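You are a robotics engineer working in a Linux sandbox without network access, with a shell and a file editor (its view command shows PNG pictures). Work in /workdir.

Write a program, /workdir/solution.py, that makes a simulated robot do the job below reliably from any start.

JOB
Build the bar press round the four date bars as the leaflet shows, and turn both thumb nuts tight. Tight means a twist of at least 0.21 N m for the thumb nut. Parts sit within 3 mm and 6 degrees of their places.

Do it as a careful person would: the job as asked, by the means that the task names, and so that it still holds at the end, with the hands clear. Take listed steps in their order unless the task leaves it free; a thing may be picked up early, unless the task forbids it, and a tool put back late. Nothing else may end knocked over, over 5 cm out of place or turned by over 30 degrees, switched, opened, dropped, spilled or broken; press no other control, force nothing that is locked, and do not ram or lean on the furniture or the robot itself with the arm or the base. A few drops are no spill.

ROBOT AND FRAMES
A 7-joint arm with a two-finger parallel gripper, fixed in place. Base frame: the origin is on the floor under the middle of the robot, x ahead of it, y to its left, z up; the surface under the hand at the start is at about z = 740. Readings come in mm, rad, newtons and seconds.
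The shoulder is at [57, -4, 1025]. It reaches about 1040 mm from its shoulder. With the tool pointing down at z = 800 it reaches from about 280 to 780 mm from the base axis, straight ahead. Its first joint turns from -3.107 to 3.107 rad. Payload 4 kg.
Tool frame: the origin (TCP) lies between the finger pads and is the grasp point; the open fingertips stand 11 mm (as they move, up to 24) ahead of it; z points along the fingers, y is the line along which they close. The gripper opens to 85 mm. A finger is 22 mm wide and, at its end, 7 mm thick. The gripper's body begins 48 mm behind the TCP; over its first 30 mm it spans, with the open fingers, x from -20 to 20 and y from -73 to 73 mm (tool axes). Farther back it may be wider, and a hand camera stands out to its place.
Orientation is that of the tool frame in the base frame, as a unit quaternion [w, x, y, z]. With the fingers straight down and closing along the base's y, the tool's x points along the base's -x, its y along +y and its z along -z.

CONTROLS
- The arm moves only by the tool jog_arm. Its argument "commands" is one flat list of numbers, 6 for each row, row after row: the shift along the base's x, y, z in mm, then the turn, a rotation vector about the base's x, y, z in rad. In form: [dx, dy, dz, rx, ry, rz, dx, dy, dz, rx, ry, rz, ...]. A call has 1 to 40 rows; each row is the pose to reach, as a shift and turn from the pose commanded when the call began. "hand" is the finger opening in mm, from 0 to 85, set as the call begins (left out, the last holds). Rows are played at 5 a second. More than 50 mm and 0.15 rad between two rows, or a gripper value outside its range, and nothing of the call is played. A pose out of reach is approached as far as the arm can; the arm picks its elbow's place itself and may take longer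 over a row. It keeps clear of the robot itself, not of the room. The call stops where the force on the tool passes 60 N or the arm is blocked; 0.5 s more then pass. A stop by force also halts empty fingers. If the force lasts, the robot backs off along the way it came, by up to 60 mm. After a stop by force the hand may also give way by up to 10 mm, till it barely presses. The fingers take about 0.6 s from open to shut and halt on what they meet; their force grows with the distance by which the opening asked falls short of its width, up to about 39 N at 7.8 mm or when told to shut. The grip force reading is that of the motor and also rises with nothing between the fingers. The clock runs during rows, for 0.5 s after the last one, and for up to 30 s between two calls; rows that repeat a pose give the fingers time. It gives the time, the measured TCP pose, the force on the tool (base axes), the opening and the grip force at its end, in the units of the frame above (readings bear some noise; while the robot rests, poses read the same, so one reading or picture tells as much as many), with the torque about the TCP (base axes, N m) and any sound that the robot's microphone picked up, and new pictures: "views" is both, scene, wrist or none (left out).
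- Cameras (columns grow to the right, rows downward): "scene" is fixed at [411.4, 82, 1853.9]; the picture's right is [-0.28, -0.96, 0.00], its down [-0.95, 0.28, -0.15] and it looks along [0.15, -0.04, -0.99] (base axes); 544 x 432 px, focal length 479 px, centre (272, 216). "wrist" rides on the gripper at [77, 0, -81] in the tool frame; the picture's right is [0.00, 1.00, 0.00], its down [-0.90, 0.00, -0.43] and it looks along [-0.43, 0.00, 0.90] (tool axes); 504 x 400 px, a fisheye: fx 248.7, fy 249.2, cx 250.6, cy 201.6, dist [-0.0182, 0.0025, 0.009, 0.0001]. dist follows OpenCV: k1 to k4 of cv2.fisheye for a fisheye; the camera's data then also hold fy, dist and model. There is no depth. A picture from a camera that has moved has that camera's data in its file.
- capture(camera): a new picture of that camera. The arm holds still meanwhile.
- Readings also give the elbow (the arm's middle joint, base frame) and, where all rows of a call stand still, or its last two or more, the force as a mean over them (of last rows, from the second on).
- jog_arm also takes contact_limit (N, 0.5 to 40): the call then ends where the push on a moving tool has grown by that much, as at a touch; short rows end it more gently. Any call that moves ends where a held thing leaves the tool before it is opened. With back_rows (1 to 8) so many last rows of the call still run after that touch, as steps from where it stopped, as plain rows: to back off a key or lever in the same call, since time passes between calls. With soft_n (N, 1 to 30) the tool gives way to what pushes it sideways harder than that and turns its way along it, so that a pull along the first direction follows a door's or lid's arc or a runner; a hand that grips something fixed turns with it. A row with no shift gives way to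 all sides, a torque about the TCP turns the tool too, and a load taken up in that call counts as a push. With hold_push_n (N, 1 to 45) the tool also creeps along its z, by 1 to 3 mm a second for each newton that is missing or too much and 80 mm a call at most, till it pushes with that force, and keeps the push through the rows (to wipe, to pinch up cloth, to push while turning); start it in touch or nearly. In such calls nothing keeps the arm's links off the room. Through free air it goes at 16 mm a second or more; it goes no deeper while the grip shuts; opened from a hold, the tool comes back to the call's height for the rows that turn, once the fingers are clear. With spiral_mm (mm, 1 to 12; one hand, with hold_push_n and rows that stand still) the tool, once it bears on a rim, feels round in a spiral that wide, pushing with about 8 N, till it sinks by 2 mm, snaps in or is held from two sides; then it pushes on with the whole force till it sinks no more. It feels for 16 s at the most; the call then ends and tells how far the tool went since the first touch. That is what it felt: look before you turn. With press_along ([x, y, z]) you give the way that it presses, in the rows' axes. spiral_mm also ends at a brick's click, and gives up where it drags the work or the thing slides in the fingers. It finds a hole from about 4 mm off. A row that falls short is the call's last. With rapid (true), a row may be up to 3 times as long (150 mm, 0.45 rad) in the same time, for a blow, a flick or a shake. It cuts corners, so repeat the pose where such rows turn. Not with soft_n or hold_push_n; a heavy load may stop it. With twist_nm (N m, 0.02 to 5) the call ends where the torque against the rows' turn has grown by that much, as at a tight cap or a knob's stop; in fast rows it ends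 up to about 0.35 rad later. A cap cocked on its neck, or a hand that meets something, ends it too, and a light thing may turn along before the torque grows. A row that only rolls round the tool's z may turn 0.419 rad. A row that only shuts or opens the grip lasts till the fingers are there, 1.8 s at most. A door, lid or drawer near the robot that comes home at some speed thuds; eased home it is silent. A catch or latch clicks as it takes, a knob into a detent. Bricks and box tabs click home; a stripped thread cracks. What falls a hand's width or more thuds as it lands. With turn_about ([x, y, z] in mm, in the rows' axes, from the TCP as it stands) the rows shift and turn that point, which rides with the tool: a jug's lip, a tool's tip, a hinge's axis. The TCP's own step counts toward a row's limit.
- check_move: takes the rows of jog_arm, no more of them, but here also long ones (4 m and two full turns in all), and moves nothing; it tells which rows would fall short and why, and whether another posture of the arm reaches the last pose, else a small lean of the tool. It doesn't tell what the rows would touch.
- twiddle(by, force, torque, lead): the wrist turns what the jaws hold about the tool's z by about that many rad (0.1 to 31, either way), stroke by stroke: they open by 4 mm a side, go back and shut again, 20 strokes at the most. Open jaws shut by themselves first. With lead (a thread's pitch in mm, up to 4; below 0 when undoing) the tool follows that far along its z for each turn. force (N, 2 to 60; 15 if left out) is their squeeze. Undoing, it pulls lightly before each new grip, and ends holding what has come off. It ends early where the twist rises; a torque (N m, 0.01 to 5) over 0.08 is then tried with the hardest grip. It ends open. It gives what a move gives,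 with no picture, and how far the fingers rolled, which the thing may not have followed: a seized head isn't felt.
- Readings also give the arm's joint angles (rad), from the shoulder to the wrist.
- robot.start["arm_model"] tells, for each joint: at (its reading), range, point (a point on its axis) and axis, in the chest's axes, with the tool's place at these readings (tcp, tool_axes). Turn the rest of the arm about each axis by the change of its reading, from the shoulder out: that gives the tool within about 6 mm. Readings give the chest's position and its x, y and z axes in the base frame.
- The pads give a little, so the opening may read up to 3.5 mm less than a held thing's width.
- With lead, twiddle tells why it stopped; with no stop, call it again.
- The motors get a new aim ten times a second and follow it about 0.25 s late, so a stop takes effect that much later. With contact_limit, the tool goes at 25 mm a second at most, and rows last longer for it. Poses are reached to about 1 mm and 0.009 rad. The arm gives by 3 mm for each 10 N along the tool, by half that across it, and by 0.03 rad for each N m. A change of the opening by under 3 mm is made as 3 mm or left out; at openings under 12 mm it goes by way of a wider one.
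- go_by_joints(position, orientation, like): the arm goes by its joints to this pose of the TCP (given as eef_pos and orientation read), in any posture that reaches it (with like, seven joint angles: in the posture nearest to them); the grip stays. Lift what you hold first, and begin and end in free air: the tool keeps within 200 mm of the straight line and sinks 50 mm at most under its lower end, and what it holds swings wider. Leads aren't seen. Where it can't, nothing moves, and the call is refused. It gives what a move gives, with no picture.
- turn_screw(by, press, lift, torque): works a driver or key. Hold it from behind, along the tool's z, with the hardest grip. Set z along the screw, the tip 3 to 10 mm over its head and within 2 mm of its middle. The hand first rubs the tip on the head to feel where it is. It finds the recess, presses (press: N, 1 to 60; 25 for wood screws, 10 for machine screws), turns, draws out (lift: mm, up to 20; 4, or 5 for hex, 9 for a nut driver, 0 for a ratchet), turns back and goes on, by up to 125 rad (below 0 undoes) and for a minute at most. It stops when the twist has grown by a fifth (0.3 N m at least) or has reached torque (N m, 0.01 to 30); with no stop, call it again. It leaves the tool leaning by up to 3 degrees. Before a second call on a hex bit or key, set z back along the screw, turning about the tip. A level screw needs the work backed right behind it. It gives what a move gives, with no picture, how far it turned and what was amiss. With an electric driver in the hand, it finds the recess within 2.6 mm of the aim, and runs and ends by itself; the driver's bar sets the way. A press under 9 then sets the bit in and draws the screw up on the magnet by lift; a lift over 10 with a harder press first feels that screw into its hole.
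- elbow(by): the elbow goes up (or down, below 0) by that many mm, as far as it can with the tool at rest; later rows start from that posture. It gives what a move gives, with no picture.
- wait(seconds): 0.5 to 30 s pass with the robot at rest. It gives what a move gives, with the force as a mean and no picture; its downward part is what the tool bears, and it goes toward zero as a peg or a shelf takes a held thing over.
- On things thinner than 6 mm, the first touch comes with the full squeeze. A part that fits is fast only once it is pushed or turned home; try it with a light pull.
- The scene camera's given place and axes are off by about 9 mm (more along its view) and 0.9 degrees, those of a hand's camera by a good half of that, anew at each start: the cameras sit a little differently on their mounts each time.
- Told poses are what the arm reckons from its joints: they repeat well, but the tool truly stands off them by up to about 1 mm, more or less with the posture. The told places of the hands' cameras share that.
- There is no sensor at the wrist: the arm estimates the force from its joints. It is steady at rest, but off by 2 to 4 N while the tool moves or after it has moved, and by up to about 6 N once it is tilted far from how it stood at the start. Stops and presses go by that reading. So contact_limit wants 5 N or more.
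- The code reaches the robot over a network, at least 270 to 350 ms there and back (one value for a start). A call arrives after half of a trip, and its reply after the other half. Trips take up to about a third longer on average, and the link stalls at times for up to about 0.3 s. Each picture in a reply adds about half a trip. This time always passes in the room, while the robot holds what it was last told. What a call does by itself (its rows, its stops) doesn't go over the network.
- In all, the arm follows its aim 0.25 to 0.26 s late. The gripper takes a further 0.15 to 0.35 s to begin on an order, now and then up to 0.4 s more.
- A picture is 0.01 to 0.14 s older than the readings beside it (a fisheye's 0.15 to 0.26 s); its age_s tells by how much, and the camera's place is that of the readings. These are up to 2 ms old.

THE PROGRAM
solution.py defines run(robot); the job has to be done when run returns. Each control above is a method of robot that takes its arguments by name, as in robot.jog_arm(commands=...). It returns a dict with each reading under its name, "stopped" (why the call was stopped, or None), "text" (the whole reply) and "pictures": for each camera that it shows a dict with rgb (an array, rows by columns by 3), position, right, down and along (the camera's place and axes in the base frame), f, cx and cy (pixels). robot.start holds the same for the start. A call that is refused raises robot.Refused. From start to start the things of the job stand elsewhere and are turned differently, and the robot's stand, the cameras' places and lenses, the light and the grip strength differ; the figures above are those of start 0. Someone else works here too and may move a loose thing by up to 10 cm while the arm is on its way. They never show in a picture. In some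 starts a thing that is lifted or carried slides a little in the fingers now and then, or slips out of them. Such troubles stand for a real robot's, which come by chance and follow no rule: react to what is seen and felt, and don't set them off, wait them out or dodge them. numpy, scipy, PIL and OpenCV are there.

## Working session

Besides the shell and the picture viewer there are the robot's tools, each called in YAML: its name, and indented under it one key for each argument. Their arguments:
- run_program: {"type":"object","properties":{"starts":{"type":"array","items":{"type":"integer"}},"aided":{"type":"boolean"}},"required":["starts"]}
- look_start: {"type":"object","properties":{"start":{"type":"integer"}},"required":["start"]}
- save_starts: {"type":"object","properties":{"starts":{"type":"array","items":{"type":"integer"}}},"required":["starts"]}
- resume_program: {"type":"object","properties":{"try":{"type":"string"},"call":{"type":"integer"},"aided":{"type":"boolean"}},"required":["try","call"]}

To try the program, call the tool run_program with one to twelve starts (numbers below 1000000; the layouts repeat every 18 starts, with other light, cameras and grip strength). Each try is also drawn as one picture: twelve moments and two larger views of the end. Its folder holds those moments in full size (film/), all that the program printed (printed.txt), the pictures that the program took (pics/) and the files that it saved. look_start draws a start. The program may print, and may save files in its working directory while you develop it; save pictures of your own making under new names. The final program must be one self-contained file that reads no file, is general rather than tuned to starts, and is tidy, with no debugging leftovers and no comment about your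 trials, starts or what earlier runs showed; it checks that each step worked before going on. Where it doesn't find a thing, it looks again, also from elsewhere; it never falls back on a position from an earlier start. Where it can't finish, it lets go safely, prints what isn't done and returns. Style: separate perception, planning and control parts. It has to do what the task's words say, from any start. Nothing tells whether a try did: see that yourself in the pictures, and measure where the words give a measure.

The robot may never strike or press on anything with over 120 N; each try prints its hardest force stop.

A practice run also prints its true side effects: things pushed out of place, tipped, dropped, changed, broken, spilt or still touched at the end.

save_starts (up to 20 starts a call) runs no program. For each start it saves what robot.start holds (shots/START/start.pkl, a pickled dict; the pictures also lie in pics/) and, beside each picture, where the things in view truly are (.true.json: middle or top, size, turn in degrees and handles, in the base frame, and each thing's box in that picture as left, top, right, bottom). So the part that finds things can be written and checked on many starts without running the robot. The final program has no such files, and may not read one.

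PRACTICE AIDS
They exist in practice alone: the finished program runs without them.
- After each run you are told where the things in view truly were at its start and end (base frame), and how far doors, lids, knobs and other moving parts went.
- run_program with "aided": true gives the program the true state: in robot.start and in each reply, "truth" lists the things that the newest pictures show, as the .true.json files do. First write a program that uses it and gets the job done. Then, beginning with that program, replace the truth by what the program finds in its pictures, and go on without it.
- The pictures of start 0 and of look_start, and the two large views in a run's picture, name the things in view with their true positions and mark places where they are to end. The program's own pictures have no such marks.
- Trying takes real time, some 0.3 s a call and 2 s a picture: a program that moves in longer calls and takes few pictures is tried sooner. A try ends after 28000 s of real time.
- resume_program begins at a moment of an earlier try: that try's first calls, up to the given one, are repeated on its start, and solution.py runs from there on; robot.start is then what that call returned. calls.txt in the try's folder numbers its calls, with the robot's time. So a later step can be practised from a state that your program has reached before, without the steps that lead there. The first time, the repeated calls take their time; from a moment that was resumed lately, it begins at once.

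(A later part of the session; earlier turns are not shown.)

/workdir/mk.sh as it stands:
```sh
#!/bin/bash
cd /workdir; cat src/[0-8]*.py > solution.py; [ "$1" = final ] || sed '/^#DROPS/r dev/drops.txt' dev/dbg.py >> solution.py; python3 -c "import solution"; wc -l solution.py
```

```bash
cd /workdir; cat src/50_arm.py; cat src/20_models.py
```

```text
# ======================================================================================================
# Control: the arm
# ======================================================================================================

HOME = tool_pose((450, 0, 1080), np.pi)
HOME_JOINTS = [0.0, 0.2, 0.0, 1.5, 0.0, 1.45, 0.0]


class Trouble(Exception):
    """A step didn't work; the table has to be looked over before it is tried again."""


class Arm:
    def __init__(self, robot):
        self.robot = robot
        self.camera = Camera(robot.start)
        self.load = np.zeros((0, 3))  # points of what the hand holds, in the tool's frame
        self.skyline = TABLE_Z + STUD_TOP  # the top of the highest thing on the table
        self.read(robot.start)

    def read(self, reply):
        self.reply = reply
        self.tool = tool_place(reply)
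        self.gap, self.squeeze = reply["finger_gap"], reply["finger_force"]
        expected = middle_yaw(self.tool[:3, 3]) + reply["joint angles"][6]
        self.yaw = expected + wrap(lean_and_yaw(self.tool)[1] - expected)
        return reply

    def call(self, control, **arguments):
        try:
            return self.read(control(**arguments))
        except self.robot.Refused as refusal:
            raise Trouble(f"the robot refused: {refusal}") from refusal

    def jog(self, rows, **options):
        return self.call(self.robot.jog_arm, commands=[float(value) for row in rows for value in row], **options)

    def twiddle(self, **options):
        return self.call(self.robot.twiddle, **options)

    def unfold(self):
        """Changes to the posture that the planning goes by if a joint is bent over backward or near its end."""
        joints = self.reply["joint angles"]
        if min(joints[1], joints[5]) < 0 or joints[3] > 2.48 or max(np.abs(joints[::2])) > 2.98:
            self.move(shifted(self.tool, Z * max(0, self.above(self.tool)[2, 3] + 60 - self.tool[2, 3])), 25)
            turn = np.roll(Rotation.from_matrix(HOME[:3, :3]).as_quat(), 1)
            self.call(self.robot.go_by_joints, position=HOME[:3, 3].tolist(), orientation=turn.tolist(), like=HOME_JOINTS)

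    def rows_to(self, target, step, high):
        """Rows along a straight line; the yaw goes the way round that the last joint allows."""
        lean, yaw = lean_and_yaw(target)
        middle = middle_yaw(target[:3, 3])
        yaw = self.yaw + wrap(yaw - self.yaw) if abs(wrap(yaw - self.yaw)) < 0.3 else middle + wrap(yaw - middle)
        start = np.array([*self.tool[:3, 3], *lean_and_yaw(self.tool)[0], self.yaw])
        way = np.array([*target[:3, 3], *lean, yaw]) - start
        whole = abs(way[6]) < 2.4
        way = way if whole else way * 2 / abs(way[6])
        count = int(np.clip(np.ceil(max(np.linalg.norm(way[:3]) / step, (np.linalg.norm(way[3:6]) + abs(way[6])) / 0.13)), 1, 37))
        rows = []
        for point in start + np.linspace(0, 1, count + 1)[1:, None] * way:
            tool = tool_pose(point[:3], point[6], point[3:6])
            tool = raised(tool, self.skyline, self.load) if high else tool
            rows.append([*(tool[:3, 3] - start[:3]), *rotation_vector(tool @ inverse(self.tool))])
        return rows, whole

    def move(self, target, step=36, look=False, high=False, **options):
        """Goes there in a straight line, or else high over everything. Tells whether it got there without a stop."""
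        while True:
            rows, whole = self.rows_to(target, step, high)
            views = "wrist" if look and whole else "none"
            if self.jog(rows + rows[-1:] * (2 if look else 1), views=views, **options)["stopped"]:
                return False
            if whole:
                return True

    def feel(self, target, step, limit=6, **options):
        """Goes there by steps of this length, but stops at a touch. Tells whether it touched nothing."""
        return self.move(target, step, contact_limit=limit, **options)

    def above(self, tool):
        """The pose over this one in which the hand and its load pass over everything."""
        high = raised(tool, self.skyline, self.load)
        if np.linalg.norm(wrist_offset(high)) > FULL_REACH:
            high = raised(within_reach(high), self.skyline, self.load)
        return high

    def rise(self, **options):
        for _ in range(3):
            above = self.above(self.tool)
            if above[2, 3] < self.tool[2, 3] + 3 or self.move(above, 25, **options):
                return

    def travel(self, target, **options):
        """Goes over everything to the place above the target. A level hand is set upright for the way."""
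        self.rise()
        above = self.above(target)
        far = distance_between(self.tool, above) > 100
        stops = [within_reach(self.above(upright(tool))) for tool in (self.tool, above) if far and is_level(tool)]
        for stop in stops + [above]:
            if not self.move(stop, high=True, **(options if stop is above else {})):
                raise Trouble(f"the arm was stopped on its way: {self.reply['stopped']}")
        if distance_between(self.tool, above) > 15:
            raise Trouble("the arm didn't get there")

    def set_hand(self, opening):
        self.jog([[0] * 6] * 4, hand=float(opening))

    def shut_gently(self, width):
        """Shuts the fingers on something soft of this width, a little further each time, till they just press on it."""
        for short in (-1.9, -1.3, -0.7, -0.1, 0.5, 1.1, 1.1, 1.1, *np.arange(1.4, 4.5, 0.5)):
            self.set_hand(width - short)
            if self.squeeze > (0.7 if short > 1 else 1.3):
                return
            self.set_hand(width - short + 4)  # the fingers make no small steps

    def view(self):
        """The picture of the last move, or else a new one."""
        if "wrist" not in self.reply["pictures"] or self.reply["stopped"]:
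            self.jog([[0] * 6] * 2, views="wrist")
        return View(self.camera, self.reply)

    def look_from(self, target, **options):
        self.travel(target, look=True, **options)
        return self.view()


# ======================================================================================================
# Models of the things and of the hand
# ======================================================================================================

@dataclass
class Edges:
    """Points on edges, with the edge's direction and the normals of the two faces that meet there."""
    points: np.ndarray
    along: np.ndarray
    first: np.ndarray
    second: np.ndarray
    smooth: np.ndarray  # lines on a round face, which only show where they form its outline

    def __getitem__(self, which):
        return Edges(*[column[which] for column in vars(self).values()])

    def moved(self, place):
        turn = place[:3, :3].T
        return Edges(apply(place, self.points), self.along @ turn, self.first @ turn, self.second @ turn, self.smooth)


def stations(half, spacing):
    count = max(4, round(2 * half / spacing))
    return ((np.arange(count) + 0.5) / count * 2 - 1) * half


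def circle(count, start=0.0):
    angles = (np.arange(count) + start) * 2 * np.pi / count
    return np.stack([np.cos(angles), np.sin(angles), 0 * angles], 1)


def rim(centre, radius, face, spacing, hole=False):
    for out in circle(max(12, round(2 * np.pi * radius / spacing))):
        yield centre + radius * out, np.cross(Z, out), face, -out if hole else out, False


def edges_of(solid, spacing):
    centre, half = solid.place[:3, 3], solid.half
    if solid.round:
        for face in (Z, -Z):
            yield from rim(centre + face * half[2], half[0], face, spacing)
        for out, before, after in zip(circle(32), circle(32, -0.5), circle(32, 0.5)):
            for height in stations(half[2], spacing):
                yield centre + half[0] * out + height * Z, Z, before, after, True
        return
    for along, one, two in ((X, Y, Z), (Y, X, Z), (Z, X, Y)):
        for first, second in itertools.product((one, -one), (two, -two)):
            for station in stations(half @ along, spacing):
                yield centre + (first + second) * half + station * along, along, first, second, False


@dataclass(eq=False)
class Shape:
    """A kind of thing. Its origin is under its middle, x runs along it and z is up as it is built in."""
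    name: str
    colour: str
    solids: list
    holes: tuple = ()  # x and diameter of holes that run through along z
    spacing: float = 4.0
    turns: int = 2  # in how many turns about z it looks the same
    rounding: float = 0.0  # how far inside of its solids its outline runs

    def __post_init__(self):
        corners = np.array([s.place[:3, 3] + side * s.half for s in self.solids for side in (-1, 1)])
        self.size = np.ptp(corners, axis=0)
        self.span = np.linalg.norm(self.size)
        self.centre = Z * self.size[2] / 2
        self.skin = np.vstack([solid.surface(self.spacing) for solid in self.solids])
        rows = [row for solid in self.solids for row in edges_of(solid.moved(pose(), -self.rounding), self.spacing)]
        edges = Edges(*map(np.array, zip(*rows)))
        filled = sum(self.contains(edges.points + (self.rounding + 0.2) * (a * edges.first + b * edges.second))
                     for a, b in ((1, 1), (1, -1), (-1, 1)))
        rows = [row for row, count in zip(rows, filled) if row[4] or count in (0, 2)]
        for (x, diameter), (height, face) in itertools.product(self.holes, ((self.size[2], Z), (0, -Z))):
            rows += rim(x * X + height * Z, diameter / 2, face, 1.5, hole=True)
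        self.edges = Edges(*map(np.array, zip(*rows)))

    def contains(self, points):
        return np.any([solid.distance(points) < 0 for solid in self.solids], axis=0).astype(int)

    def equals(self, place):
        """The places in which it looks the same as in this one."""
        return [place @ pose(turn=Z * 2 * np.pi * k / self.turns) for k in range(self.turns)]

    def resting(self, turn):
        """Its place when it lies on z = 0 with its middle over the origin, turned so."""
        place = pose(turn=turn) @ pose(-self.centre)
        return shifted(place, -Z * apply(place, self.skin)[:, 2].min())


TABLE_Z = 740.0
STUD_X, STUD_TOP = 108.0, 102.0
PIN_X, PIN_Y = 85.0, 48.0
BASE_TOP = 10.0
GROOVES = (0.0, -35.0, 35.0, -70.0, 70.0)
CELLS = (-17.5, 17.5, -52.5, 52.5)
RACK_SLOTS = (-88.0, -44.0, 0.0, 44.0, 88.0)

LEDGE = Shape("near edge of the table", "wood", [box(40, 160, -10, 0, x=20)])
LEDGE.edges = LEDGE.edges[np.hypot(*LEDGE.edges.points[:, ::2].T) < 0.1]
MAT = Shape("mat", "grey", [box(307, 248, 0, 8)], spacing=12)
RACK = Shape("rack", "wood", [box(219, 108, 0, 10)], spacing=8)
BASE = Shape("base", "grey",
             [box(249.1, 123.8, 0, BASE_TOP)]
             + [post(7.6, BASE_TOP, STUD_TOP, x) for x in (-STUD_X, STUD_X)]
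             + [post(5.3, BASE_TOP, 25, x, y) for x in (-PIN_X, PIN_X) for y in (-PIN_Y, PIN_Y)], spacing=5)
BASE.edges = BASE.edges[BASE.edges.points[:, 2] > BASE_TOP - 0.1]  # its sides mirror the table
WALL = Shape("wall", "wood",
             [box(190, 11, 0, 28, y=-2.5)]
             + [box(29.8, 7, 0, 28, x, 4.5) for x in CELLS] + [box(22.4, 7, 0, 28, x, 4.5) for x in (-83.8, 83.8)],
             holes=((-PIN_X, 6.8), (PIN_X, 6.8)), turns=1)
PLATE = Shape("plate", "white", [box(88, 3.7, 0, 32)])
BAR = Shape("bar", "brown", [box(75, 27, 0, 20)], spacing=3, rounding=0.9)
BLOCK = Shape("block", "brown", [box(78, 29, 0, 12), box(42.8, 18, 11.5, 34)], spacing=3, rounding=0.45)
BEAM = Shape("beam", "grey", [box(244, 28, 0, 14)], holes=((-STUD_X, 10), (STUD_X, 10)), spacing=5)
SPACER = Shape("spacer", "black", [post(22, 0, 12)], holes=((0, 9.4),), spacing=2, turns=24)
NUT = Shape("nut", "brass", [post(16, 0, 5), post(29.5, 5, 16)], holes=((0, 8.7),), spacing=2, turns=24)
PARTS = {WALL: 2, PLATE: 5, BAR: 4, BLOCK: 4, BEAM: 1, SPACER: 2, NUT: 2}
ONE_WAY_UP = (BLOCK, NUT)


@dataclass(eq=False)
class Thing:
    shape: Shape
    place: np.ndarray
    score: float = 0.0  # how well the pictures bear it out, from 0 to 1
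    seen: int = 0  # how many of its edge points they show
    across: float = 0.0  # the score of only those edges that run across it

    @property
    def centre(self):
        return apply(self.place, self.shape.centre)

    @property
    def top(self):
        return apply(self.place, self.shape.skin)[:, 2].max()

    def solids(self, grow=0.0):
        return [solid.moved(self.place, grow) for solid in self.shape.solids]


def finger_reach(gap):
    """How far the fingertips stand ahead of the TCP."""
    return 24.3 - 57.15 * (1 - np.sqrt(1 - (gap / 114.3 - 0.1) ** 2))


def link(start, end, width, thickness):
    """A link of a finger between two joints, which are given as y and z in the tool's frame."""
    start, end = np.array([0, *start]), np.array([0, *end])
    return Solid(pose((start + end) / 2, X * np.arctan2(end[2] - start[2], end[1] - start[1])),
                 np.array([width, np.linalg.norm(end - start) + thickness, thickness]) / 2)


def gripper(gap):
    """The fingers and the palm in the tool's frame."""
    tip, inner = finger_reach(gap), gap / 2
    solids = [box(40, 84, -80, -50)]
    for side in (-1, 1):
        knuckle = (side * (inner + 25.5), tip - 51.3)
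        solids += [box(22, 7.6, tip - 38, tip, y=side * (inner + 3.8)),
                   link((side * (inner + 7.5), tip - 42), knuckle, 27, 11),
                   link(knuckle, (side * (55.5 + 0.08 * gap), -64 - 0.28 * gap), 27, 11),
                   link((side * 13, -77.5), (side * (inner + 7.5), tip - 44.4), 39, 12)]
    return solids


WRIST = [post(88, -245, -80), post(136, -378, -245), box(65, 80, -130, -66, x=72)]
```

```bash
cd /workdir; cat src/32_find.py; cat dev/dbg.py
```

```text
# ======================================================================================================
# Perception: finding things
# ======================================================================================================

FOUND = 0.4  # the least score of a thing that is really there


class Chart:
    """A rectangle of the table as seen from straight above, put together from views."""
    CELL = 1.5

    def __init__(self, views, low, high, earlier=None):
        self.views = views
        self.earlier = earlier and Chart(earlier, low, high)  # outlines that these views show too hardly count
        self.grid = np.stack(np.meshgrid(*[np.arange(a, b, self.CELL) for a, b in zip(low, high)], indexing="ij"), -1)
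        self.levels = {}
        self.seen = None

    def tone(self, height):
        """The tones of what lies at this height; the nearer a view, the more it counts."""
        if height not in self.levels:
            points = np.dstack([self.grid, np.full(self.grid.shape[:2], height)])
            total, weights = 0, 1e-9
            for view in self.views:
                pixels = view.pixels(points)
                clear = np.minimum(view.margin(pixels), view.camera.lens["cy"] + 32 - pixels[..., 1])
                weight = ramp(clear, 0, 15) * (300 / np.linalg.norm(points - view.eye[:3, 3], axis=-1)) ** 12
                total = total + weight[..., None] * (tones(view.at(pixels)) - view.wood())
                weights = weights + weight[..., None]
            self.levels[height] = (total / weights).astype(np.float32)
            self.seen = weights[..., 0] > 1e-6
        return self.levels[height]

    def outlines(self, colour, height, directions):
        """For each direction: where a face of this colour has an edge that looks out that way."""
        def slide(layer, by):
            matrix = np.array([[1, 0, -by[1] / self.CELL], [0, 1, -by[0] / self.CELL]])
            return cv2.warpAffine(layer, matrix, layer.shape[1::-1], borderMode=cv2.BORDER_REPLICATE)

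        tone = self.tone(height)
        like = likeness(colour, tone).astype(np.float32)
        maps = []
        for out in directions:
            step = slide(tone, 1.5 * out) - slide(tone, -1.5 * out)
            side = np.cross(Z, out)
            clear = edge_strength(step) * (1 - 0.7 * edge_strength((slide(tone, side) - slide(tone, -side)) / 2))
            maps.append(cv2.dilate(clear * (0.15 + 0.85 * slide(like, -2 * out)) * (1 - 0.35 * slide(like, 3 * out)),
                                   np.ones((3, 3), np.uint8)))
        if self.earlier:
            maps = [np.maximum(new - old, 0.2 * new) for new, old in zip(maps, self.earlier.outlines(colour, height, directions))]
        return maps

    def guesses(self, shape, rest, count):
        """Up to count likely places of a shape that lies so, best first."""
        edges = shape.edges.moved(rest)
        edges = edges[(edges.first[:, 2] > 0.9) | (edges.second[:, 2] > 0.9)]
        if shape is BASE:
            edges = edges[edges.points[:, 2] < rest[2, 3] + BASE_TOP + 1]
        lengthwise = np.abs(edges.along[:, 0]) > 0.7
        groups = [np.flatnonzero(lengthwise == flag) for flag in (True, False)]
        edges = edges[np.concatenate([group[np.linspace(0, len(group) - 1, 32).astype(int)] for group in groups])]
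        heights = np.round(edges.points[:, 2] / 2) * 2
        facing = heading((edges.first + edges.second).T)
        pad = int(shape.span / 2 / self.CELL) + 2
        maps = {height: [np.pad(layer, pad) for layer in self.outlines(shape.colour, height, circle(16))]
                for height in set(heights)}
        rows, columns = self.grid.shape[:2]
        best, angles = np.zeros((2, rows, columns), np.float32)
        turns = 2 if rest[2, 2] < 0.5 else max(shape.turns, 2)
        for angle in np.arange(0, 2 * np.pi / turns, max(5 / shape.size[0], 2 * DEG)):
            cells = np.round(apply(pose(turn=Z * angle), edges.points) / self.CELL).astype(int) + pad
            ways = np.round((facing + angle) * 8 / np.pi).astype(int) % 16
            sums = np.zeros((2, rows, columns), np.float32)
            for k, (row, column, _) in enumerate(cells):
                sums[k // 32] += maps[heights[k]][ways[k]][row:row + rows, column:column + columns]
            score = np.sqrt(sums[0] * sums[1]) / 32  # neither sides nor ends count for much alone
            angles[score > best] = angle
            best = np.maximum(best, score)
        apart = 2 * int(max(shape.size[1] / 2, 8) / self.CELL) + 1
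        peaks = np.argwhere((best == cv2.dilate(best, np.ones((apart, apart), np.uint8))) & (best > 0.15))
        peaks = sorted(map(tuple, peaks), key=lambda peak: -best[peak])[:count]
        return [Thing(shape, pose((*self.grid[peak], 0), Z * angles[peak]) @ rest, best[peak]) for peak in peaks]


def overlap(one, other):
    """Whether two things would take up the same room."""
    if np.linalg.norm(one.centre - other.centre) > (one.shape.span + other.shape.span) / 2:
        return False
    for a, b in ((one, other), (other, one)):
        core = apply(a.place, a.shape.skin * 0.8 + a.shape.centre * 0.2)
        if np.any([solid.distance(core) < 0 for solid in b.solids(1.0)], axis=0).mean() > 0.1:
            return True
    return False


def alike(one, other):
    """Whether two things of a kind lie along the same line and overlap, as seen from above."""
    way, along = (one.centre - other.centre) * (1, 1, 0), one.place[:3, 0]
    if one.shape.turns > 2:
        return np.linalg.norm(way) < 10
    return (abs(along @ other.place[:3, 0]) > 0.97 and abs(way @ along) < one.shape.size[0] / 2
            and np.linalg.norm(np.cross(way, along)) < 12)


def closest_equal(thing, place):
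    """Of the places in which the thing looks as it does, the one that is turned least from this place."""
    if thing.shape.turns > 2:
        middle = pose(thing.centre, turn_between(place[:3, 2], thing.place[:3, 2])) @ pose(turn=place[:3, :3])
        return middle @ pose(-thing.shape.centre)
    return max(thing.shape.equals(thing.place), key=lambda equal: equal[:3, 0] @ place[:3, 0])


def misfit(thing, place):
    """How far the thing is from the place: the shift of its middle, and its turn."""
    turn = rotation_vector(inverse(place) @ closest_equal(thing, place))
    return np.linalg.norm(thing.centre - apply(place, thing.shape.centre)), np.linalg.norm(turn)


def upward_axis(place):
    """The axis of this place, or its opposite, that points most nearly up."""
    up = place[2, :3]
    axis = np.eye(3)[np.argmax(np.abs(up))]
    return axis * np.sign(up @ axis)


def upside_down(thing):
    return replace(thing, place=thing.place @ pose(2 * thing.shape.centre, Y * np.pi))


def right_way_up(thing):
    """The same thing with its z axis up, if it looks the same either way."""
    return thing if thing.shape in ONE_WAY_UP or thing.place[2, 2] > -0.5 else upside_down(thing)


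def tumbled(thing, steps):
    """The thing rolled about its length in so many steps to a full turn, as far as that changes its looks."""
    shape, middle = thing.shape, thing.place @ pose(thing.shape.centre)
    rolls = np.arange(steps if shape in ONE_WAY_UP + (WALL,) else steps // 2) * 2 * np.pi / steps
    axes = circle(8)[:4] if shape.turns > 2 else [X]
    turns = [roll * axis for roll in rolls for axis in (axes if abs(np.sin(roll)) > 0.1 else [X])]
    return [Thing(shape, middle @ pose(turn=turn) @ pose(-shape.centre)) for turn in turns]


def nearest_views(views, thing, count):
    def cost(view):
        pixel = view.pixels(thing.centre)
        hidden = view.margin(pixel) < 10 or pixel[1] > view.camera.lens["cy"] + 40
        return np.linalg.norm(view.eye[:3, 3] - thing.centre) + 1000 * hidden

    return sorted(views, key=cost)[:count]


def speckled(view, thing):
    """Whether the thing's middle shows the speckles of a date bar."""
    grid = np.stack(np.meshgrid(np.arange(-28, 29, 2.0), np.arange(-6, 7, 2.0)), -1)
    points = apply(thing.place, np.dstack([grid, np.full(grid.shape[:2], thing.shape.centre[2])]))
    bright = tones(view.at(view.pixels(points + 5 * Z)))[..., 0]
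    return np.median(np.abs(bright[:, 2:] - bright[:, :-2])) > 0.045


def speckle_match(views, points, slip=np.zeros(3)):
    """How alike the speckles look in two views, for each row of points; the second view may be off by the slip."""
    one, two = [tones(view.at(view.pixels(points + by))) - view.wood() for view, by in zip(views, (0, slip))]
    brown = likeness("brown", one).mean(1)
    one, two = [unit(tone[..., 0] - tone[..., 0].mean(1, keepdims=True)) for tone in (one, two)]
    return (one * two).sum(1) * (brown > 0.3)


def patch_of(length, width, step=1.0):
    return np.stack(np.meshgrid(stations(length / 2, step), stations(width / 2, step), 0), -1).reshape(-1, 3)


def speckle_height(views, seat, x):
    """The height over the seat at which two views show the same speckles round x, or None if they show none."""
    heights = np.arange(8, 56, 0.5)
    match = speckle_match(views, apply(seat, patch_of(25, 15) + x * X + heights[:, None, None] * Z))
    return heights[match.argmax()] if match.max() > 0.7 else None


def speckle_lean(views, bar):
    """The turn that puts the bar's upper face where two views show the same speckles, or None."""
    up = upward_axis(bar.place)
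    if up[0]:
        return None
    across = np.cross(up, X)
    face = bar.place @ pose(BAR.centre + up * BAR.size / 2, np.column_stack([X, across, up]))
    patch = patch_of(BAR.size[0] - 12, abs(BAR.size @ across) - 7, 1.3)
    rises = np.column_stack([np.ones(len(patch)), patch[:, 0] / 30, patch[:, 1] / 10])

    def match(planes, slip=0.0):
        return speckle_match(views, apply(face, patch + (planes @ rises.T)[..., None] * Z), slip * face[:3, 0])

    planes = np.array(list(itertools.product(np.arange(-7.0, 8), np.arange(-4.5, 5, 1.5), np.arange(-3, 3.1, 1.5))))
    start = np.append(planes[match(planes).argmax()], 0)
    best = minimize(lambda step: -match(step[None, :3], step[3])[0], start, method="Nelder-Mead",
                    options={"initial_simplex": start + 0.7 * np.eye(5, 4), "xatol": 0.03})
    normal = unit(face[:3, :3] @ (-best.x[1] / 30, -best.x[2] / 10, 1))
    return turn_between(face[:3, 2], normal) if best.fun < -0.8 else None


def bar_shows(views, seat):
    """Whether a date bar lies uncovered in this seat. Its edges are of no use, as they lie in the cell's shade."""
    heights = [speckle_height(views, seat, x) for x in (-18, 18)]
    return all(height and abs(height - BAR.size[2]) < 3.5 for height in heights)


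def longest_run(flags):
    """The first and last index of the longest run of true flags."""
    labels, _ = ndimage.label(flags)
    run = np.flatnonzero(labels == np.argmax(np.bincount(labels[labels > 0], minlength=2)))
    return run[[0, -1]]


def free_table(chart, covers):
    """The corners of the table's rectangle in front of the leaflet; the covers are things that lie on it."""
    table = likeness("wood", chart.tone(TABLE_Z)) > 0.5
    points = np.dstack([chart.grid, np.full(table.shape, TABLE_Z + 4)]).reshape(-1, 3)
    covered = np.any([thing.solids(12)[0].distance(points) < 0 for thing in covers], axis=0).reshape(table.shape)
    table = ndimage.maximum_filter((table & chart.seen) | covered, 5)
    right, left = longest_run(table[covered.any(1)].mean(0) > 0.5)
    near, far = longest_run(table[:, right:left].mean(1) > 0.8)
    return chart.grid[near, right] + 3, chart.grid[far, left] - 3


@dataclass
class Scene:
    """What is known of the table."""
    low: np.ndarray  # corners of the free table top
    high: np.ndarray
    mats: list
    base: Thing
    racks: list = field(default_factory=list)
    built: list = field(default_factory=list)
    loose: list = field(default_factory=list)
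    first_views: list = field(default_factory=list)  # of the table before anything was touched
    first_loose: list = field(default_factory=list)
    failed: list = field(default_factory=list)  # the tool's poses in picks that went wrong

    @property
    def press(self):
        return [self.base] + self.built

    @property
    def things(self):
        return self.mats + self.racks + self.press + self.loose

    @property
    def skyline(self):
        return max(thing.top for thing in self.things)

    @property
    def right_limit(self):
        """The y of the room's wall, which runs along the table's right edge."""
        return min(self.low[1] - 8, min(mat.centre[1] for mat in self.mats) - MAT.size[0] / 2 - 100)

    def refine_table(self, views):
        """Fits the mats and the table's near edge once the camera's true place is known."""
        self.mats = [fit([mat], views, spread_of(4, 0.1, 0, 2))[0] for mat in self.mats]
        ledge = Thing(LEDGE, pose((self.low[0], self.high[1] - 130, TABLE_Z)))
        self.low[0] = fit([ledge], nearest_views(views, ledge, 3), spread_of(6, 0, 0, 0.5))[0].place[0, 3]

    def rack_slots(self):
        return [rack.place @ pose(X * x, Z * np.pi / 2) for rack in self.racks for x in RACK_SLOTS]

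    def in_rack(self, thing):
        return thing.shape is PLATE and tilt(thing.place) < 30 * DEG and any(
            np.linalg.norm(thing.centre[:2] - slot[:2, 3]) < 10 for slot in self.rack_slots())

    def on_press(self, thing):
        points = apply(inverse(self.base.place) @ thing.place, thing.shape.skin)
        return np.any(np.all(np.abs(points[:, :2]) < BASE.size[:2] / 2 - 3, axis=1))

    def ground(self, points, supports):
        """The height of the table or of the supports under the points."""
        heights = np.full(len(points), TABLE_Z)
        for solid in [thing.solids()[0] for thing in supports]:
            over = solid.distance(points * (1, 1, 0) + Z * solid.place[2, 3]) < 0
            heights[over] = np.maximum(heights[over], solid.place[2, 3] + solid.half[2])
        return heights

    def rested(self, thing):
        """The thing let down onto its lowest face, till its middle can sink no more."""
        flat = pose(turn=turn_between(thing.place[:3, :3] @ upward_axis(thing.place), Z)) @ thing.place
        place = shifted(thing.shape.resting(flat[:3, :3]), thing.centre * (1, 1, 0))
        points = apply(place, thing.shape.skin)
        points = points[points[:, 2] < 6]
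        heights = self.ground(points, self.mats + [self.base] + ([] if self.in_rack(thing) else self.racks))
        rows = np.column_stack([np.ones(len(points)), points[:, :2] - thing.centre[:2]])
        height, along_x, along_y = linprog([1, 0, 0], -rows, points[:, 2] - heights,
                                           bounds=[(None, None), (-0.5, 0.5), (-0.5, 0.5)]).x
        lean = turn_between(Z, unit(np.array([-along_x, -along_y, 1])))
        return Thing(thing.shape, nudged(place, pose(thing.centre * (1, 1, 0)), np.array([0, 0, height, *lean])))

    def settle(self, guess, views, shift, others, toppled=False):
        """Fits a loose part. It is taken to rest upright on what is under it unless the pictures speak against that."""
< truncated lines 296-322 >
...ess.shape is BAR))

    def upright_parts(self, shape, count, chart, views):
        guesses = chart.guesses(shape, pose(Z * (TABLE_Z + MAT.size[2])), count + 8)
        if shape is PLATE:
            guesses += [Thing(PLATE, slot) for slot in self.rack_slots()]
        guesses += [thing for thing in self.loose if thing.shape is shape and tilt(thing.place) > 20 * DEG]
        return [self.settle(guess, nearest_views(views, guess, 3), 4, self.racks + self.press, shape.colour == "brown")
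                for guess in guesses if self.may_be(guess, views)]

    def fallen_parts(self, shape, views):
        """What may be parts of this kind that lie anyhow, on the table or on other things."""
        chart = Chart(views, self.low - 30, self.high + 30, self.first_views)
        guesses, apart, found = [], [], []
        for height, rest in itertools.product((4, 18, 36), tumbled(Thing(shape, pose()), 4)[:4]):
            guesses += chart.guesses(shape, shifted(shape.resting(rest.place[:3, :3]), Z * (TABLE_Z + height)), 6)
        for guess in sorted(guesses, key=lambda guess: -guess.score):
            taken = [thing for thing in self.built if thing.shape is shape] + apart
            if self.may_be(guess, views) and not any(alike(guess, other) for other in taken):
                apart.append(guess)
        for guess in apart[:6]:
            near, others = nearest_views(views, guess, 3), self.racks + self.press
            fits = [fit([start], near, spread_of(5, 8, 10, 5), others)[0] for start in tumbled(guess, 8)]
            found.append(self.settle(max(fits, key=lambda thing: thing.score), near, 2, others))
        return [thing for thing in found if self.supported(thing) and self.credit(thing) > 0.25]

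    def supported(self, thing):
        """Whether the thing touches something, and doesn't reach into the table."""
        points = apply(thing.place, thing.shape.skin)
        gaps = [solid.distance(points).min() for other in self.things for solid in other.solids()]
        return points[:, 2].min() > TABLE_Z - 4 and min(*gaps, points[:, 2].min() - TABLE_Z) < 4

    def credit(self, thing):
        """How sure the thing is, less what the first views showed of its edges when no such thing lay there."""
        sure = np.sqrt(thing.score * thing.across)
        if not self.first_views or any(old.shape is thing.shape and max(misfit(thing, old.place) / np.array([5, 0.2])) < 1
                                       for old in self.first_loose):
            return sure + 0.2 * self.in_rack(thing)
        earlier = fit([thing], nearest_views(self.first_views, thing, 3), spread_of(0.3, 0.3, 0.2, 0.2))[0]
        return sure - 0.5 * np.sqrt(earlier.score * earlier.across)

    def find_loose(self, views, dropped=None):
        """Finds the rack and all parts that are not built in yet; one of the dropped kind may lie anyhow."""
        chart = Chart(views, self.low - 30, self.high + 30)
        self.racks = [fit([rack], nearest_views(views, rack, 3), spread_of(4, 0.3, 0, 3))[0]
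                      for rack in chart.guesses(RACK, pose(Z * (TABLE_Z + MAT.size[2])), 1)]
        missing = {shape: count - sum(thing.shape is shape for thing in self.built) for shape, count in PARTS.items()}
        found = [thing for shape, count in missing.items() if count for thing in self.upright_parts(shape, count, chart, views)]
        found += self.fallen_parts(dropped, views) if dropped else []
        self.loose = []
        for thing in sorted([thing for thing in found if thing.score > FOUND], key=self.credit, reverse=True):
            if missing[thing.shape] and not any(overlap(thing, other) for other in self.built + self.loose):
                self.loose.append(thing)
                missing[thing.shape] -= 1
        if not self.first_views:
            self.first_views, self.first_loose = views, [replace(thing) for thing in self.loose]

    def follow_press(self, views, spread, others=()):
        """Fits the press, as far as it is built, to the views. Tells whether it is there."""
        self.move_press(pose((*self.base.place[:2, 3], TABLE_Z), Z * heading(self.base.place[:3, 0])))
        fitted = fit(self.press, views, spread, self.loose + list(others))
        if joint_score(fitted) < FOUND - 0.05:
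            return False
        self.move_press(fitted[0].place)
        return True

    def seated(self, shape, seat, views):
        """The part that two views show sitting in this seat, or None."""
        guess = Thing(shape, seat)
        if shape is BAR:
            return guess if bar_shows(views, seat) else None
        if shape is BLOCK and bar_shows(views, shifted(seat, -Z * BAR.size[2])):
            return None
        seated = fit([guess], views, spread_of(0.7, 4 if shape is NUT else 0.3, 0.3, 0.7), self.press)[0]
        free = fit([guess], views, spread_of(2, 5, 5, 3), self.press)[0]
        shift, turn = misfit(free, seat)
        askew = free.score > seated.score + 0.1 and (shift > 3 or turn > 5 * DEG)
        return None if askew or seated.score < FOUND + 0.04 * (shape is BLOCK) else seated

    def move_press(self, place):
        for thing in self.built:
            thing.place = place @ inverse(self.base.place) @ thing.place
        self.base.place = place

    def find_press(self, views):
        """Finds the press again, wherever it stands. Tells whether it did."""
        chart = Chart(views, self.low, self.high)
        fits = []
        for guess in chart.guesses(BASE, pose(Z * TABLE_Z), 5):
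            place = max(BASE.equals(guess.place), key=lambda place: place[:3, 0] @ self.base.place[:3, 0])
            press = [Thing(thing.shape, place @ inverse(self.base.place) @ thing.place) for thing in self.press]
            fits.append(fit(press, nearest_views(views, guess, 4), spread_of(5, 0.3, 0, 3)))
        fits.append(fit(self.press, nearest_views(views, self.base, 4), spread_of(5, 0.3, 0, 3)))
        best = max(fits, key=joint_score)
        if joint_score(best) < FOUND - 0.05:
            return False
        self.move_press(best[0].place)
        return True


def find_scene(views):
    """The table with its mats and the base, or None."""
    chart = Chart(views, (250, -800), (950, 800))
    mats = chart.guesses(MAT, pose(Z * TABLE_Z), 2)
    bases = chart.guesses(BASE, pose(Z * TABLE_Z), 1)
    if len(mats) < 2 or not bases or bases[0].score < 0.6:
        return None
    return Scene(*free_table(chart, mats + bases), mats, bases[0])


def fit_held(shape, grip, view, others):
    """Fits a held part; grip is its place in the tool's frame. Gives the part and whether it has slid in the pads."""
    guess, pads = Thing(shape, view.tool @ grip), view.tool @ pose(Z * 16)
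    still, slid = [fit([guess], [view], np.array([x, 0.3, z, 0.5 * DEG, pitch * DEG, 0.4 * DEG]), others, pads)[0]
                   for x, z, pitch in ((0.7, 0.5, 0.4), (2.5, 5, 5))]
    has_slid = (slid.score - still.score) * still.seen > 3.5 and slid.score > 1.08 * still.score
    return (slid if has_slid else still), has_slid




# ---------------- development only ----------------
import pickle as _pk, time as _tm, traceback as _tb
np.set_printoptions(suppress=True, linewidth=220, precision=2)
_LOG=[]; _CALLS=[]; _NOTES=[]; _FITS=[]
def _d(t): return f"{t.shape.name} {t.centre[0]:.1f} {t.centre[1]:.1f} {t.centre[2]:.1f} y{heading(t.place[:3,0])/DEG:.1f} t{tilt(t.place)/DEG:.1f} s{t.score:.2f}"
def _note(*a): _NOTES.append(f"[{len(_LOG)-1}] "+' '.join(str(x) for x in a))
def _truth(t):
    for r in _LOG[::-1]:
        if r.get('truth'):
            c=[q for q in r['truth'] if t.shape.name.replace('beam','bridge') in q['name'] and np.linalg.norm(t.centre-q['centre'])<25]
            if c: q=min(c,key=lambda q:np.linalg.norm(t.centre-q['centre'])); return f"| true d{t.centre-q['centre']} y{q['yaw']:.0f} t{q['tilt']}"
            return '| ?'
    return ''
def _keep(tag,views,things): _FITS.append((len(_LOG)-1,tag,[v.n for v in views],[(t.shape.name,t.place.copy(),t.score) for t in things]))
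class _Robot:
    def __init__(s,r): s._r=r; s.start=r.start; s.Refused=r.Refused; _LOG.append(r.start); _CALLS.append(('start',{})); r.start['n']=0
    def __getattr__(s,name):
        def call(**kw):
            r=getattr(s._r,name)(**kw); r['n']=len(_LOG); _LOG.append(r); _CALLS.append((name,kw))
            l,y=lean_and_yaw(tool_place(r)); st=(r['stopped'] or '')
            st='TOUCH' if 'changed by as much' in st else st[:250]
            k={a:(round(b,1) if isinstance(b,float) else b) for a,b in kw.items() if a!='commands' and b!='none'}
            c=np.array(kw['commands'][-6:-3]) if 'commands' in kw else ''
            _NOTES.append(f"   {len(_LOG)-1} {name[:3]} {r['time_s']:.0f}s {c} {k or ''} -> {r['eef_pos']} l{l[:2]/DEG} y{y/DEG:.1f} F{r['force']} g{r['finger_gap']}/{r['finger_force']} q7 {r['joint angles'][6]} {st} {r.get('fingers rolled','')}"+(' TEXT '+' '.join(l for l in r['text'].split('\n') if not l.startswith(('time_s','eef','orient','force','finger_','joint','elbow','chest','truth')))[:400] if name=='twiddle' or 'spiral_mm' in kw else ''))
            return r
        return call
def _wrap(owner,name,after=None,before=None):
    f=getattr(owner,name) if owner is not None else globals()[name]
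    def g(*a,**k):
        if before: before(*a,**k)
        r=f(*a,**k)
        if after: after(r,*a,**k)
        return r
    if owner is None: globals()[name]=g
    else: setattr(owner,name,g)
_S={'deep':0}
_wrap(View,'__init__',lambda r,s,c,rep: setattr(s,'n',rep.get('n')))
def _a(r,s,g,v,*a,**k):
    if not _S['deep']: _note('settle',_d(r),_truth(r)); _keep('settle',v,[r])
_wrap(Scene,'examine',_a)
def _a(r,s,v,*a): _S['deep']=0; _note('loose',len(s.loose),s.low,s.high,'; '.join(_d(t) for t in s.things)); _keep('survey',v,s.things)
_wrap(Scene,'fallen_parts',lambda r,*a:_note('fallen','; '.join(_d(t)+' c%.2f '%a[0].credit(t)+_truth(t) for t in sorted(r,key=lambda t:-a[0].credit(t))[:3])))
_wrap(Scene,'find_loose',_a,lambda *a:_S.update(deep=1))
def _a(r,s,v,*a): _note('press',r,'moved',(s.base.place-_S['b'])[:3,3],_d(s.base)); _keep('press',v,s.press)
_wrap(Scene,'follow_press',_a,lambda s,*a:_S.update(b=s.base.place.copy()))
def _a(r,shape,grip,view,*a):
    r,sl=r; g=inverse(view.tool)@r.place; _note('held SLID' if sl else 'held',_d(r),'d',apply(g,shape.centre)-apply(grip,shape.centre),rotation_vector(g@inverse(grip))/DEG,_truth(r)); _keep('held',[view],[r])
_wrap(None,'fit_held',_a)
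def _a(r,c,b,v): _note('calib',_d(r),c.mount[:3,3],rotation_vector(inverse(c.told_mount)@c.mount)/DEG,_truth(r)); _S['mount']=c.mount; _S['wood']=c.wood
_wrap(None,'calibrate',_a)
def _a(r,s,part):
    if r is None: _note('plan none')
    else: g=inverse(r.grip); _note('plan',f'cost {r.cost:.1f} open {r.opening:.0f} at',apply(g,Z*finger_reach(r.handling.width)),'lean',np.round(tilt(g@DOWN)/DEG),'tool lean',np.round(tilt(r.tool@DOWN)/DEG),r.handling.width,r.up,f'{_tm.process_time()-_S["t"]:.1f}s')
_wrap(Builder,'plan',_a,lambda *a:_S.update(t=_tm.process_time()))
def _a(t,s,shape,seat,v):
    if t is not None: _note('SEATED',_d(t),'off',(inverse(seat)@t.place)[:3,3],_truth(t)); _keep('seated',v,s.press+[t])
_wrap(Scene,'seated',_a)
_wrap(None,'speckle_height',lambda r,*a: r and _note('speckle',r))
_wrap(Builder,'height_over',lambda r,s,seat:_note('height %.1f'%r,(inverse(s.scene.base.place@seat)@s.arm.tool@s.grip)[:2,3]))
def _b(s,shape):
    _note('=====',shape.name)
    if _DROP.get('stop')==shape.name: raise Unfinished('stop on purpose')
_wrap(Builder,'build_in',None,_b)
_wrap(Builder,'put_aside',None,lambda s:_note('PUT ASIDE'))
_wrap(Trouble,'__init__',None,lambda s,*a:_note('TROUBLE',*a))
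_wrap(Builder,'run_down',None,lambda s,way,f,tw:_note('run down',way,tw,[(inverse(s.scene.base.place)@t.place)[:3,3] for t in s.scene.built if t.shape is NUT]))
_wrap(Builder,'touch_down',lambda r,*a:_note('touch %.1f'%r))
_DROP={}   # name: how many are dropped on purpose
_MODES={}
#DROPS
_BASES={0: (671.0, 44.0), 1: (672.0, 34.0), 2: (468.0, 94.0), 3: (471.0, 87.0), 4: (530.0, 0.0), 5: (574.0, 21.0), 6: (523.0, 38.0), 7: (509.0, 77.0), 8: (659.0, -11.0), 9: (636.0, 20.0), 10: (646.0, 128.0), 11: (563.0, 161.0), 12: (524.0, 113.0), 13: (572.0, 36.0), 14: (639.0, 89.0), 15: (540.0, -62.0), 16: (597.0, 8.0), 17: (585.0, 67.0)}
_rng=np.random.default_rng()
def _a(s):
    n=s.held.shape.name
    if _DROP.get(n,0)>0:
        _DROP[n]-=1; arm=s.arm; goal=arm.above(free_seats(s.scene,s.held.shape)[0]@inverse(s.grip)); f=_rng.uniform(0,0.9)*(_rng.random()<.7)
        way=(goal[:3,3]-arm.tool[:3,3])*(1,1,0); turn=np.clip(rotation_vector(goal@inverse(arm.tool))[2],-1,1)
        _note('DROP',n,round(f,2)); arm.move(shifted(arm.tool,way*f)@pose(turn=-Z*turn*f)); arm.move(shifted(arm.tool,unit(way)*(110 if f else 3)),hand=float(s.pick.handling.width+8)); arm.set_hand(0)
        raise Trouble('dropped on purpose')
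_wrap(Builder,'over_seat',None,_a)
def _nutdiag(s):
    arm=s.arm
    for nut in [t for t in s.scene.built if t.shape is NUT]:
        yaw=heading(nut.centre-s.scene.base.centre)
        if abs(wrap(yaw-middle_yaw(nut.centre)))>2.2: continue
        tool=tool_pose(nut.place[:3,3]+Z*(HANDLING[NUT].tip+finger_reach(29)),yaw)
        arm.travel(tool,hand=42); arm.feel(tool,4,8); out=[]
        def ny():
            arm.jog([[0]*6]*2,views='wrist'); c=[q['yaw'] for q in arm.reply.get('truth',[]) if 'nut' in q['name'] and np.linalg.norm(nut.centre-q['centre'])<12]
            return c[0] if c else None
        out.append(f'yaw {ny()}')
        for th in (0.12,0.21,0.27,0.33,0.45,0.7):
            arm.move(tool@pose(turn=-Z*0.4),10); arm.move(tool@pose(turn=-Z*0.25),10); t0=arm.reply['torque'][2]
            arm.set_hand(0); t1=arm.reply['torque'][2]; y0=arm.yaw
            arm.jog([[0,0,0,0,0,-0.03*k] for k in range(1,21)],twist_nm=th); st=arm.reply['stopped']; t2=arm.reply['torque'][2]; f=arm.reply['finger_force']; dy=(y0-arm.yaw)/DEG
            arm.set_hand(42); out.append(f"| {th} {'STOP' if st else 'no'} r{dy:.0f} t{t0},{t1},{t2} f{f} yaw {ny()}")
        _note('NUTDIAG',*out); arm.rise()
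_tighten=Builder.tighten
def _t(s):
    try: return _tighten(s)
    finally:
        if _DROP.get('diag'): _nutdiag(s)
Builder.tighten=_t
_run=run
def run(robot):
    t=_tm.time()
    b=[q for q in robot.start.get('truth',[]) if 'base' in q['name']]
    if b: _DROP.update(_MODES.get(min(_BASES,key=lambda k:np.linalg.norm(np.subtract(_BASES[k],b[0]['centre'][:2]))),{}))
    try: _run(_Robot(robot))
    except Exception: _NOTES.append(_tb.format_exc()); print(_tb.format_exc()[-600:])
    print('calls',len(_LOG),'pics',sum(bool(r.get('pictures')) for r in _LOG),'robot s',_LOG[-1]['time_s'],'real',round(_tm.time()-t),'cpu',round(_tm.process_time()))
    open('notes.txt','w').write('\n'.join(_NOTES)+'\n')
    _pk.dump(_LOG,open('log.pkl','wb')); _pk.dump((_CALLS,_FITS,_S),open('dbg.pkl','wb'))
```

```bash
cd /workdir; sed -n 290,325p src/32_find.py; ./mk.sh; cat dev/t24.py; ls runs | tail -14
```

```text
                                           bounds=[(None, None), (-0.5, 0.5), (-0.5, 0.5)]).x
        lean = turn_between(Z, unit(np.array([-along_x, -along_y, 1])))
        return Thing(thing.shape, nudged(place, pose(thing.centre * (1, 1, 0)), np.array([0, 0, height, *lean])))

    def settle(self, guess, views, shift, others, toppled=False):
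        """Fits a loose part. It is taken to rest upright on what is under it unless the pictures speak against that."""
        def merit(thing):
            return thing.score - 0.05 * (tilt(thing.place) > 50 * DEG)

        starts = tumbled(guess, 4) if toppled else [guess]
        if guess.shape is WALL and not toppled:
            starts += tumbled(guess, 2)[1:]
        starts = [self.rested(start) for start in starts]
        free = max([fit([start], views, spread_of(shift, 4, 7, 5), others)[0] for start in [guess] + starts], key=merit)
        rest = max([fit([start], views, spread_of(shift, 0.3, 0.1, 4), others)[0]
                    for start in starts + [self.rested(free)]], key=merit)
        return right_way_up(rest if merit(rest) > merit(free) - 0.05 else free)

    def examine(self, part, views, shift, toppled=False):
        """Fits a loose part to near views. A bar's edges tell little of its lean, so that is taken from its speckles."""
        others = [thing for thing in self.things if thing is not part]
        fitted = self.settle(part, views, shift, others, toppled)
        lean = speckle_lean(views[:2], fitted) if part.shape is BAR else None
        if lean is None or np.linalg.norm(lean) < 3 * DEG:
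            return fitted
        leaning = Thing(BAR, nudged(fitted.place, pose(fitted.centre), np.array([0, 0, 0, *lean])))
        return fit([leaning], views, spread_of(2, 2, 0.3, 2), others)[0]

    def may_be(self, guess, views):
        """Whether the guess lies on the table, and has speckles just if it is a date bar."""
        on_table = np.all((guess.centre[:2] > self.low - 10) & (guess.centre[:2] < self.high + 10))
        return on_table and (guess.shape.colour != "brown"
                             or speckled(nearest_views(views, guess, 1)[0], guess) == (guess.shape is BAR))

    def upright_parts(self, shape, count, chart, views):
        guesses = chart.guesses(shape, pose(Z * (TABLE_Z + MAT.size[2])), count + 8)
2152 solution.py
from h import *
import sys
def scene_of(run):
    cam,V,L,C,F=loadrun(run); th=[t for n,tag,ns,t in F if tag=='survey'][0]
    import re
    m=re.search(r'loose \d+ \[(.*?)\] \[(.*?)\]',open(glob.glob(f'/workdir/runs/{run}*')[0]+'/notes.txt').read())
    lo,hi=[np.array(g.split(),float) for g in m.groups()]
    return Scene(lo,hi,[t for t in th if t.shape is MAT],[t for t in th if t.shape is BASE][0],[t for t in th if t.shape is RACK],[],[t for t in th if t.shape not in (MAT,BASE,RACK)])
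if __name__=='__main__':
  rng=np.random.default_rng(int(sys.argv[2]) if len(sys.argv)>2 else 0)
  for run in ('015_start6','015_start3','015_start7','014_start4','014_start5'):
   for name in sys.argv[1].split(','):
    sc=scene_of(run); flip=name.endswith('!'); shape=SH[name.rstrip('!')]
    for s in PARTS:
        if s is shape: break
        for seat in all_seats(sc,s): sc.built.append(Thing(s,seat))
        sc.loose=[t for t in sc.loose if t.shape is not s]
    part=[t for t in sc.loose if t.shape is shape][0]; sc.loose.remove(part)
    while True:
        p=sc.rested(Thing(shape,pose((*rng.uniform(sc.low+40,sc.high-40),760),Z*rng.uniform(0,7))@pose(turn=X*np.pi/(1 if flip else 2))))
        if abs(p.centre[1])<400 and not any(overlap(p,o) for o in sc.loose+sc.press+sc.racks): break
    out=f'{run} {name} {p.centre.round()}'
    for k in range(5):
        t=time.time(); sc.loose.append(p); pick=plan_pick(sc,p); sc.loose.remove(p)
        if not pick: out+=' NONE'; break
        if pick.up is None: out+=' direct'; break
        pl=spare_place(sc,shape,pick.grip,pick.handling.width,pick.up)
        if pl is None: out+=' NOPLACE'; break
        p=right_way_up(sc.rested(Thing(shape,pl)))
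        out+=f' | w{pick.handling.width:.0f} c{pick.cost:.0f} l{tilt(pick.tool@DOWN)/DEG:.0f}>{tilt(pl@inverse(pick.grip)@DOWN)/DEG:.0f} n{turns_needed(shape,pick.up)} {p.centre[:2].round()} {time.time()-t:.0f}s'
    print(out)
022_start70
022_start71
023_start72
023_start73
023_start75
023_start77
023_start79
023_start80
023_start82
023_start83
023_start84
023_start86
023_start87
023_start89
```

```bash
cd /workdir/dev; time python3 t24.py plate 1; time python3 t24.py plate 2
```

```text
015_start6 plate [ 711. -188.  748.] | w32 c79 l10>17 n1 [360. 445.] 1s direct
015_start3 plate [596. -49. 742.] | w32 c67 l0>0 n1 [304. 450.] 0s direct
015_start7 plate [720. 255. 747.] | w32 c78 l11>15 n1 [362. 485.] 0s direct
014_start4 plate [ 556. -387.  750.] | w32 c67 l0>0 n1 [360. 445.] 0s direct
014_start5 plate [694.  78. 749.] | w32 c72 l14>4 n1 [407. 445.] 0s direct
015_start6 plate [ 472. -230.  750.] | w32 c70 l0>0 n1 [360. 445.] 0s direct
015_start3 plate [354. 118. 747.] NONE
015_start7 plate [ 477. -395.  742.] | w32 c70 l0>0 n1 [362. 490.] 0s direct
014_start4 plate [546. 155. 742.] | w32 c67 l0>0 n1 [360. 445.] 0s direct
014_start5 plate [ 578. -307.  750.] | w32 c66 l0>0 n1 [406. 445.] 0s direct
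real	0m5.392s
user	0m4.460s
sys	0m0.770s

real	0m6.804s
user	0m6.293s
sys	0m0.450s
```

```bash
cd /workdir; cat nn.sh; W=200 ./nn.sh 023_start72 | grep -n "no way" | head -3; W=260 ./nn.sh 023_start75 | grep -B6 "no way" | head -30
```

```text
#!/bin/bash
# nn.sh run from to [all]: notes between calls
f=$(ls -d /workdir/runs/$1*/notes.txt | head -1)
awk -v a=${2:-0} -v b=${3:-99999} -v all=${4:-} '{n=$1; gsub(/[\[\]]/,"",n); if(n+0>=a && n+0<=b && (all!="" || $0 ~ /^\[/)) print}' $f | sed 's/  */ /g; s/\[ /[/g; s/ \]/]/g; s/.views.: .wrist./W/; s/.contact_limit./cl/' | cut -c1-${W:-190}
107:[199] TROUBLE there is no way to take the plate
113:[211] TROUBLE there is no way to take the plate
126:[239] TROUBLE there is no way to take the plate
[200] settle plate 472.7 316.9 765.7 y48.4 t95.8 s0.76 | true d[0.71 -0.06 0.71] y0 t85
[204] PUT ASIDE
[205] held plate 305.8 464.7 857.3 y89.6 t90.1 s0.70 d [-0.07 0.41 0.4] [-0.31 0.16 0.42] | true d[0.78 -0.3 0.31] y-83 t90
[206] held plate 305.0 465.1 753.2 y90.0 t90.0 s0.63 d [-0.31 0.39 0.28] [-0.21 0.11 0.43] | true d[1.02 0.15 0.19] y-112 t90
[210] ===== plate
[212] settle plate 497.3 207.2 747.1 y145.4 t111.6 s0.69 | true d[0.28 -0.75 0.13] y-125 t70
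[212] TROUBLE there is no way to take the plate
--
[235] height 22.4 [-0.68 -0.22]
[236] height -0.7 [-0.81 -0.17]
[240] press True moved [-0.02 0.09 -0.46] base 471.1 86.8 790.9 y125.7 t0.0 s0.65
[240] SEATED plate 492.3 59.3 766.5 y-143.9 t0.1 s0.77 off [-1.35 -0.37 -0.1] | true d[0.26 -0.68 -0.52] y-54 t0
[240] ===== plate
[242] settle plate 496.7 207.6 746.2 y145.4 t111.3 s0.70 | true d[-0.33 -0.43 -0.78] y-125 t70
[242] TROUBLE there is no way to take the plate
[252] press True moved [0.3 -0.36 0.23] base 471.2 86.8 791.1 y125.7 t0.1 s0.65
[252] fallen plate 498.1 207.9 748.0 y145.4 t112.2 s0.71 c0.65 | true d[1.05 -0.1 1.] y-125 t70; plate 498.1 207.9 748.0 y145.4 t112.8 s0.71 c0.65 | true d[1.06 -0.11 0.98] y-125 t70; plate 472.4 120.5 770.8 y-144.2 t36.3 s0.41 c0.30 | true d[22.4 4.53 3.81] y
[252] loose 14 [300.07 -497.] [704.5 553.] mat 499.7 -244.0 743.9 y3.8 t0.0 s0.65; mat 497.6 369.2 743.9 y-0.1 t0.0 s0.65; rack 508.8 369.5 753.3 y89.9 t0.0 s0.84; base 471.2 86.8 791.1 y125.7 t0.1 s0.65; wall 510.3 114.9 765.0 y125.6 t0.2 s0.78; wall 431.9 58
[252] ===== plate
[254] settle plate 497.3 207.0 748.1 y145.4 t111.3 s0.70 | true d[0.26 -0.99 1.09] y-125 t70
[254] TROUBLE there is no way to take the plate
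[264] press True moved [0.24 -0.08 0.08] base 471.1 86.6 791.1 y125.6 t0.1 s0.65
[264] fallen plate 497.5 207.6 747.4 y145.3 t111.9 s0.77 c0.70 | true d[0.5 -0.39 0.36] y-125 t70; plate 305.0 401.0 741.7 y90.1 t90.0 s0.64 c0.62 | true d[0.97 -0.02 -0.27] y-180 t90; plate 304.9 401.1 741.8 y90.2 t90.0 s0.66 c0.60 | true d[0.87 0.11 -0.24] y
[264] loose 15 [300.07 -497.] [704.5 553.] mat 499.7 -244.0 743.9 y3.8 t0.0 s0.65; mat 497.6 369.2 743.9 y-0.1 t0.0 s0.65; rack 508.6 369.3 752.6 y89.9 t0.0 s0.76; base 471.1 86.6 791.1 y125.6 t0.1 s0.65; wall 510.2 114.8 764.9 y125.5 t0.2 s0.78; wall 431.8 58
[264] ===== plate
[266] settle plate 497.4 207.2 746.9 y145.4 t111.3 s0.69 | true d[0.43 -0.82 -0.12] y-125 t70
[266] TROUBLE there is no way to take the plate
[276] press True moved [0.3 -0.17 0.18] base 471.1 86.7 791.2 y125.6 t0.1 s0.65
[276] fallen plate 497.8 207.3 747.7 y145.5 t113.9 s0.75 c0.69 | true d[0.78 -0.66 0.66] y-125 t70; plate 304.7 401.1 741.9 y90.1 t90.0 s0.59 c0.56 | true d[0.74 0.08 -0.15] y-180 t90; plate 327.9 401.4 757.7 y89.6 t30.4 s0.41 c0.37 | ?
[276] loose 15 [300.07 -497.] [704.5 553.] mat 499.7 -244.0 743.9 y3.8 t0.0 s0.65; mat 497.6 369.2 743.9 y-0.1 t0.0 s0.65; rack 508.6 369.1 752.7 y89.9 t0.0 s0.84; base 471.1 86.7 791.2 y125.6 t0.1 s0.65; wall 510.2 114.8 765.1 y125.5 t0.2 s0.78; wall 431.8 58
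```

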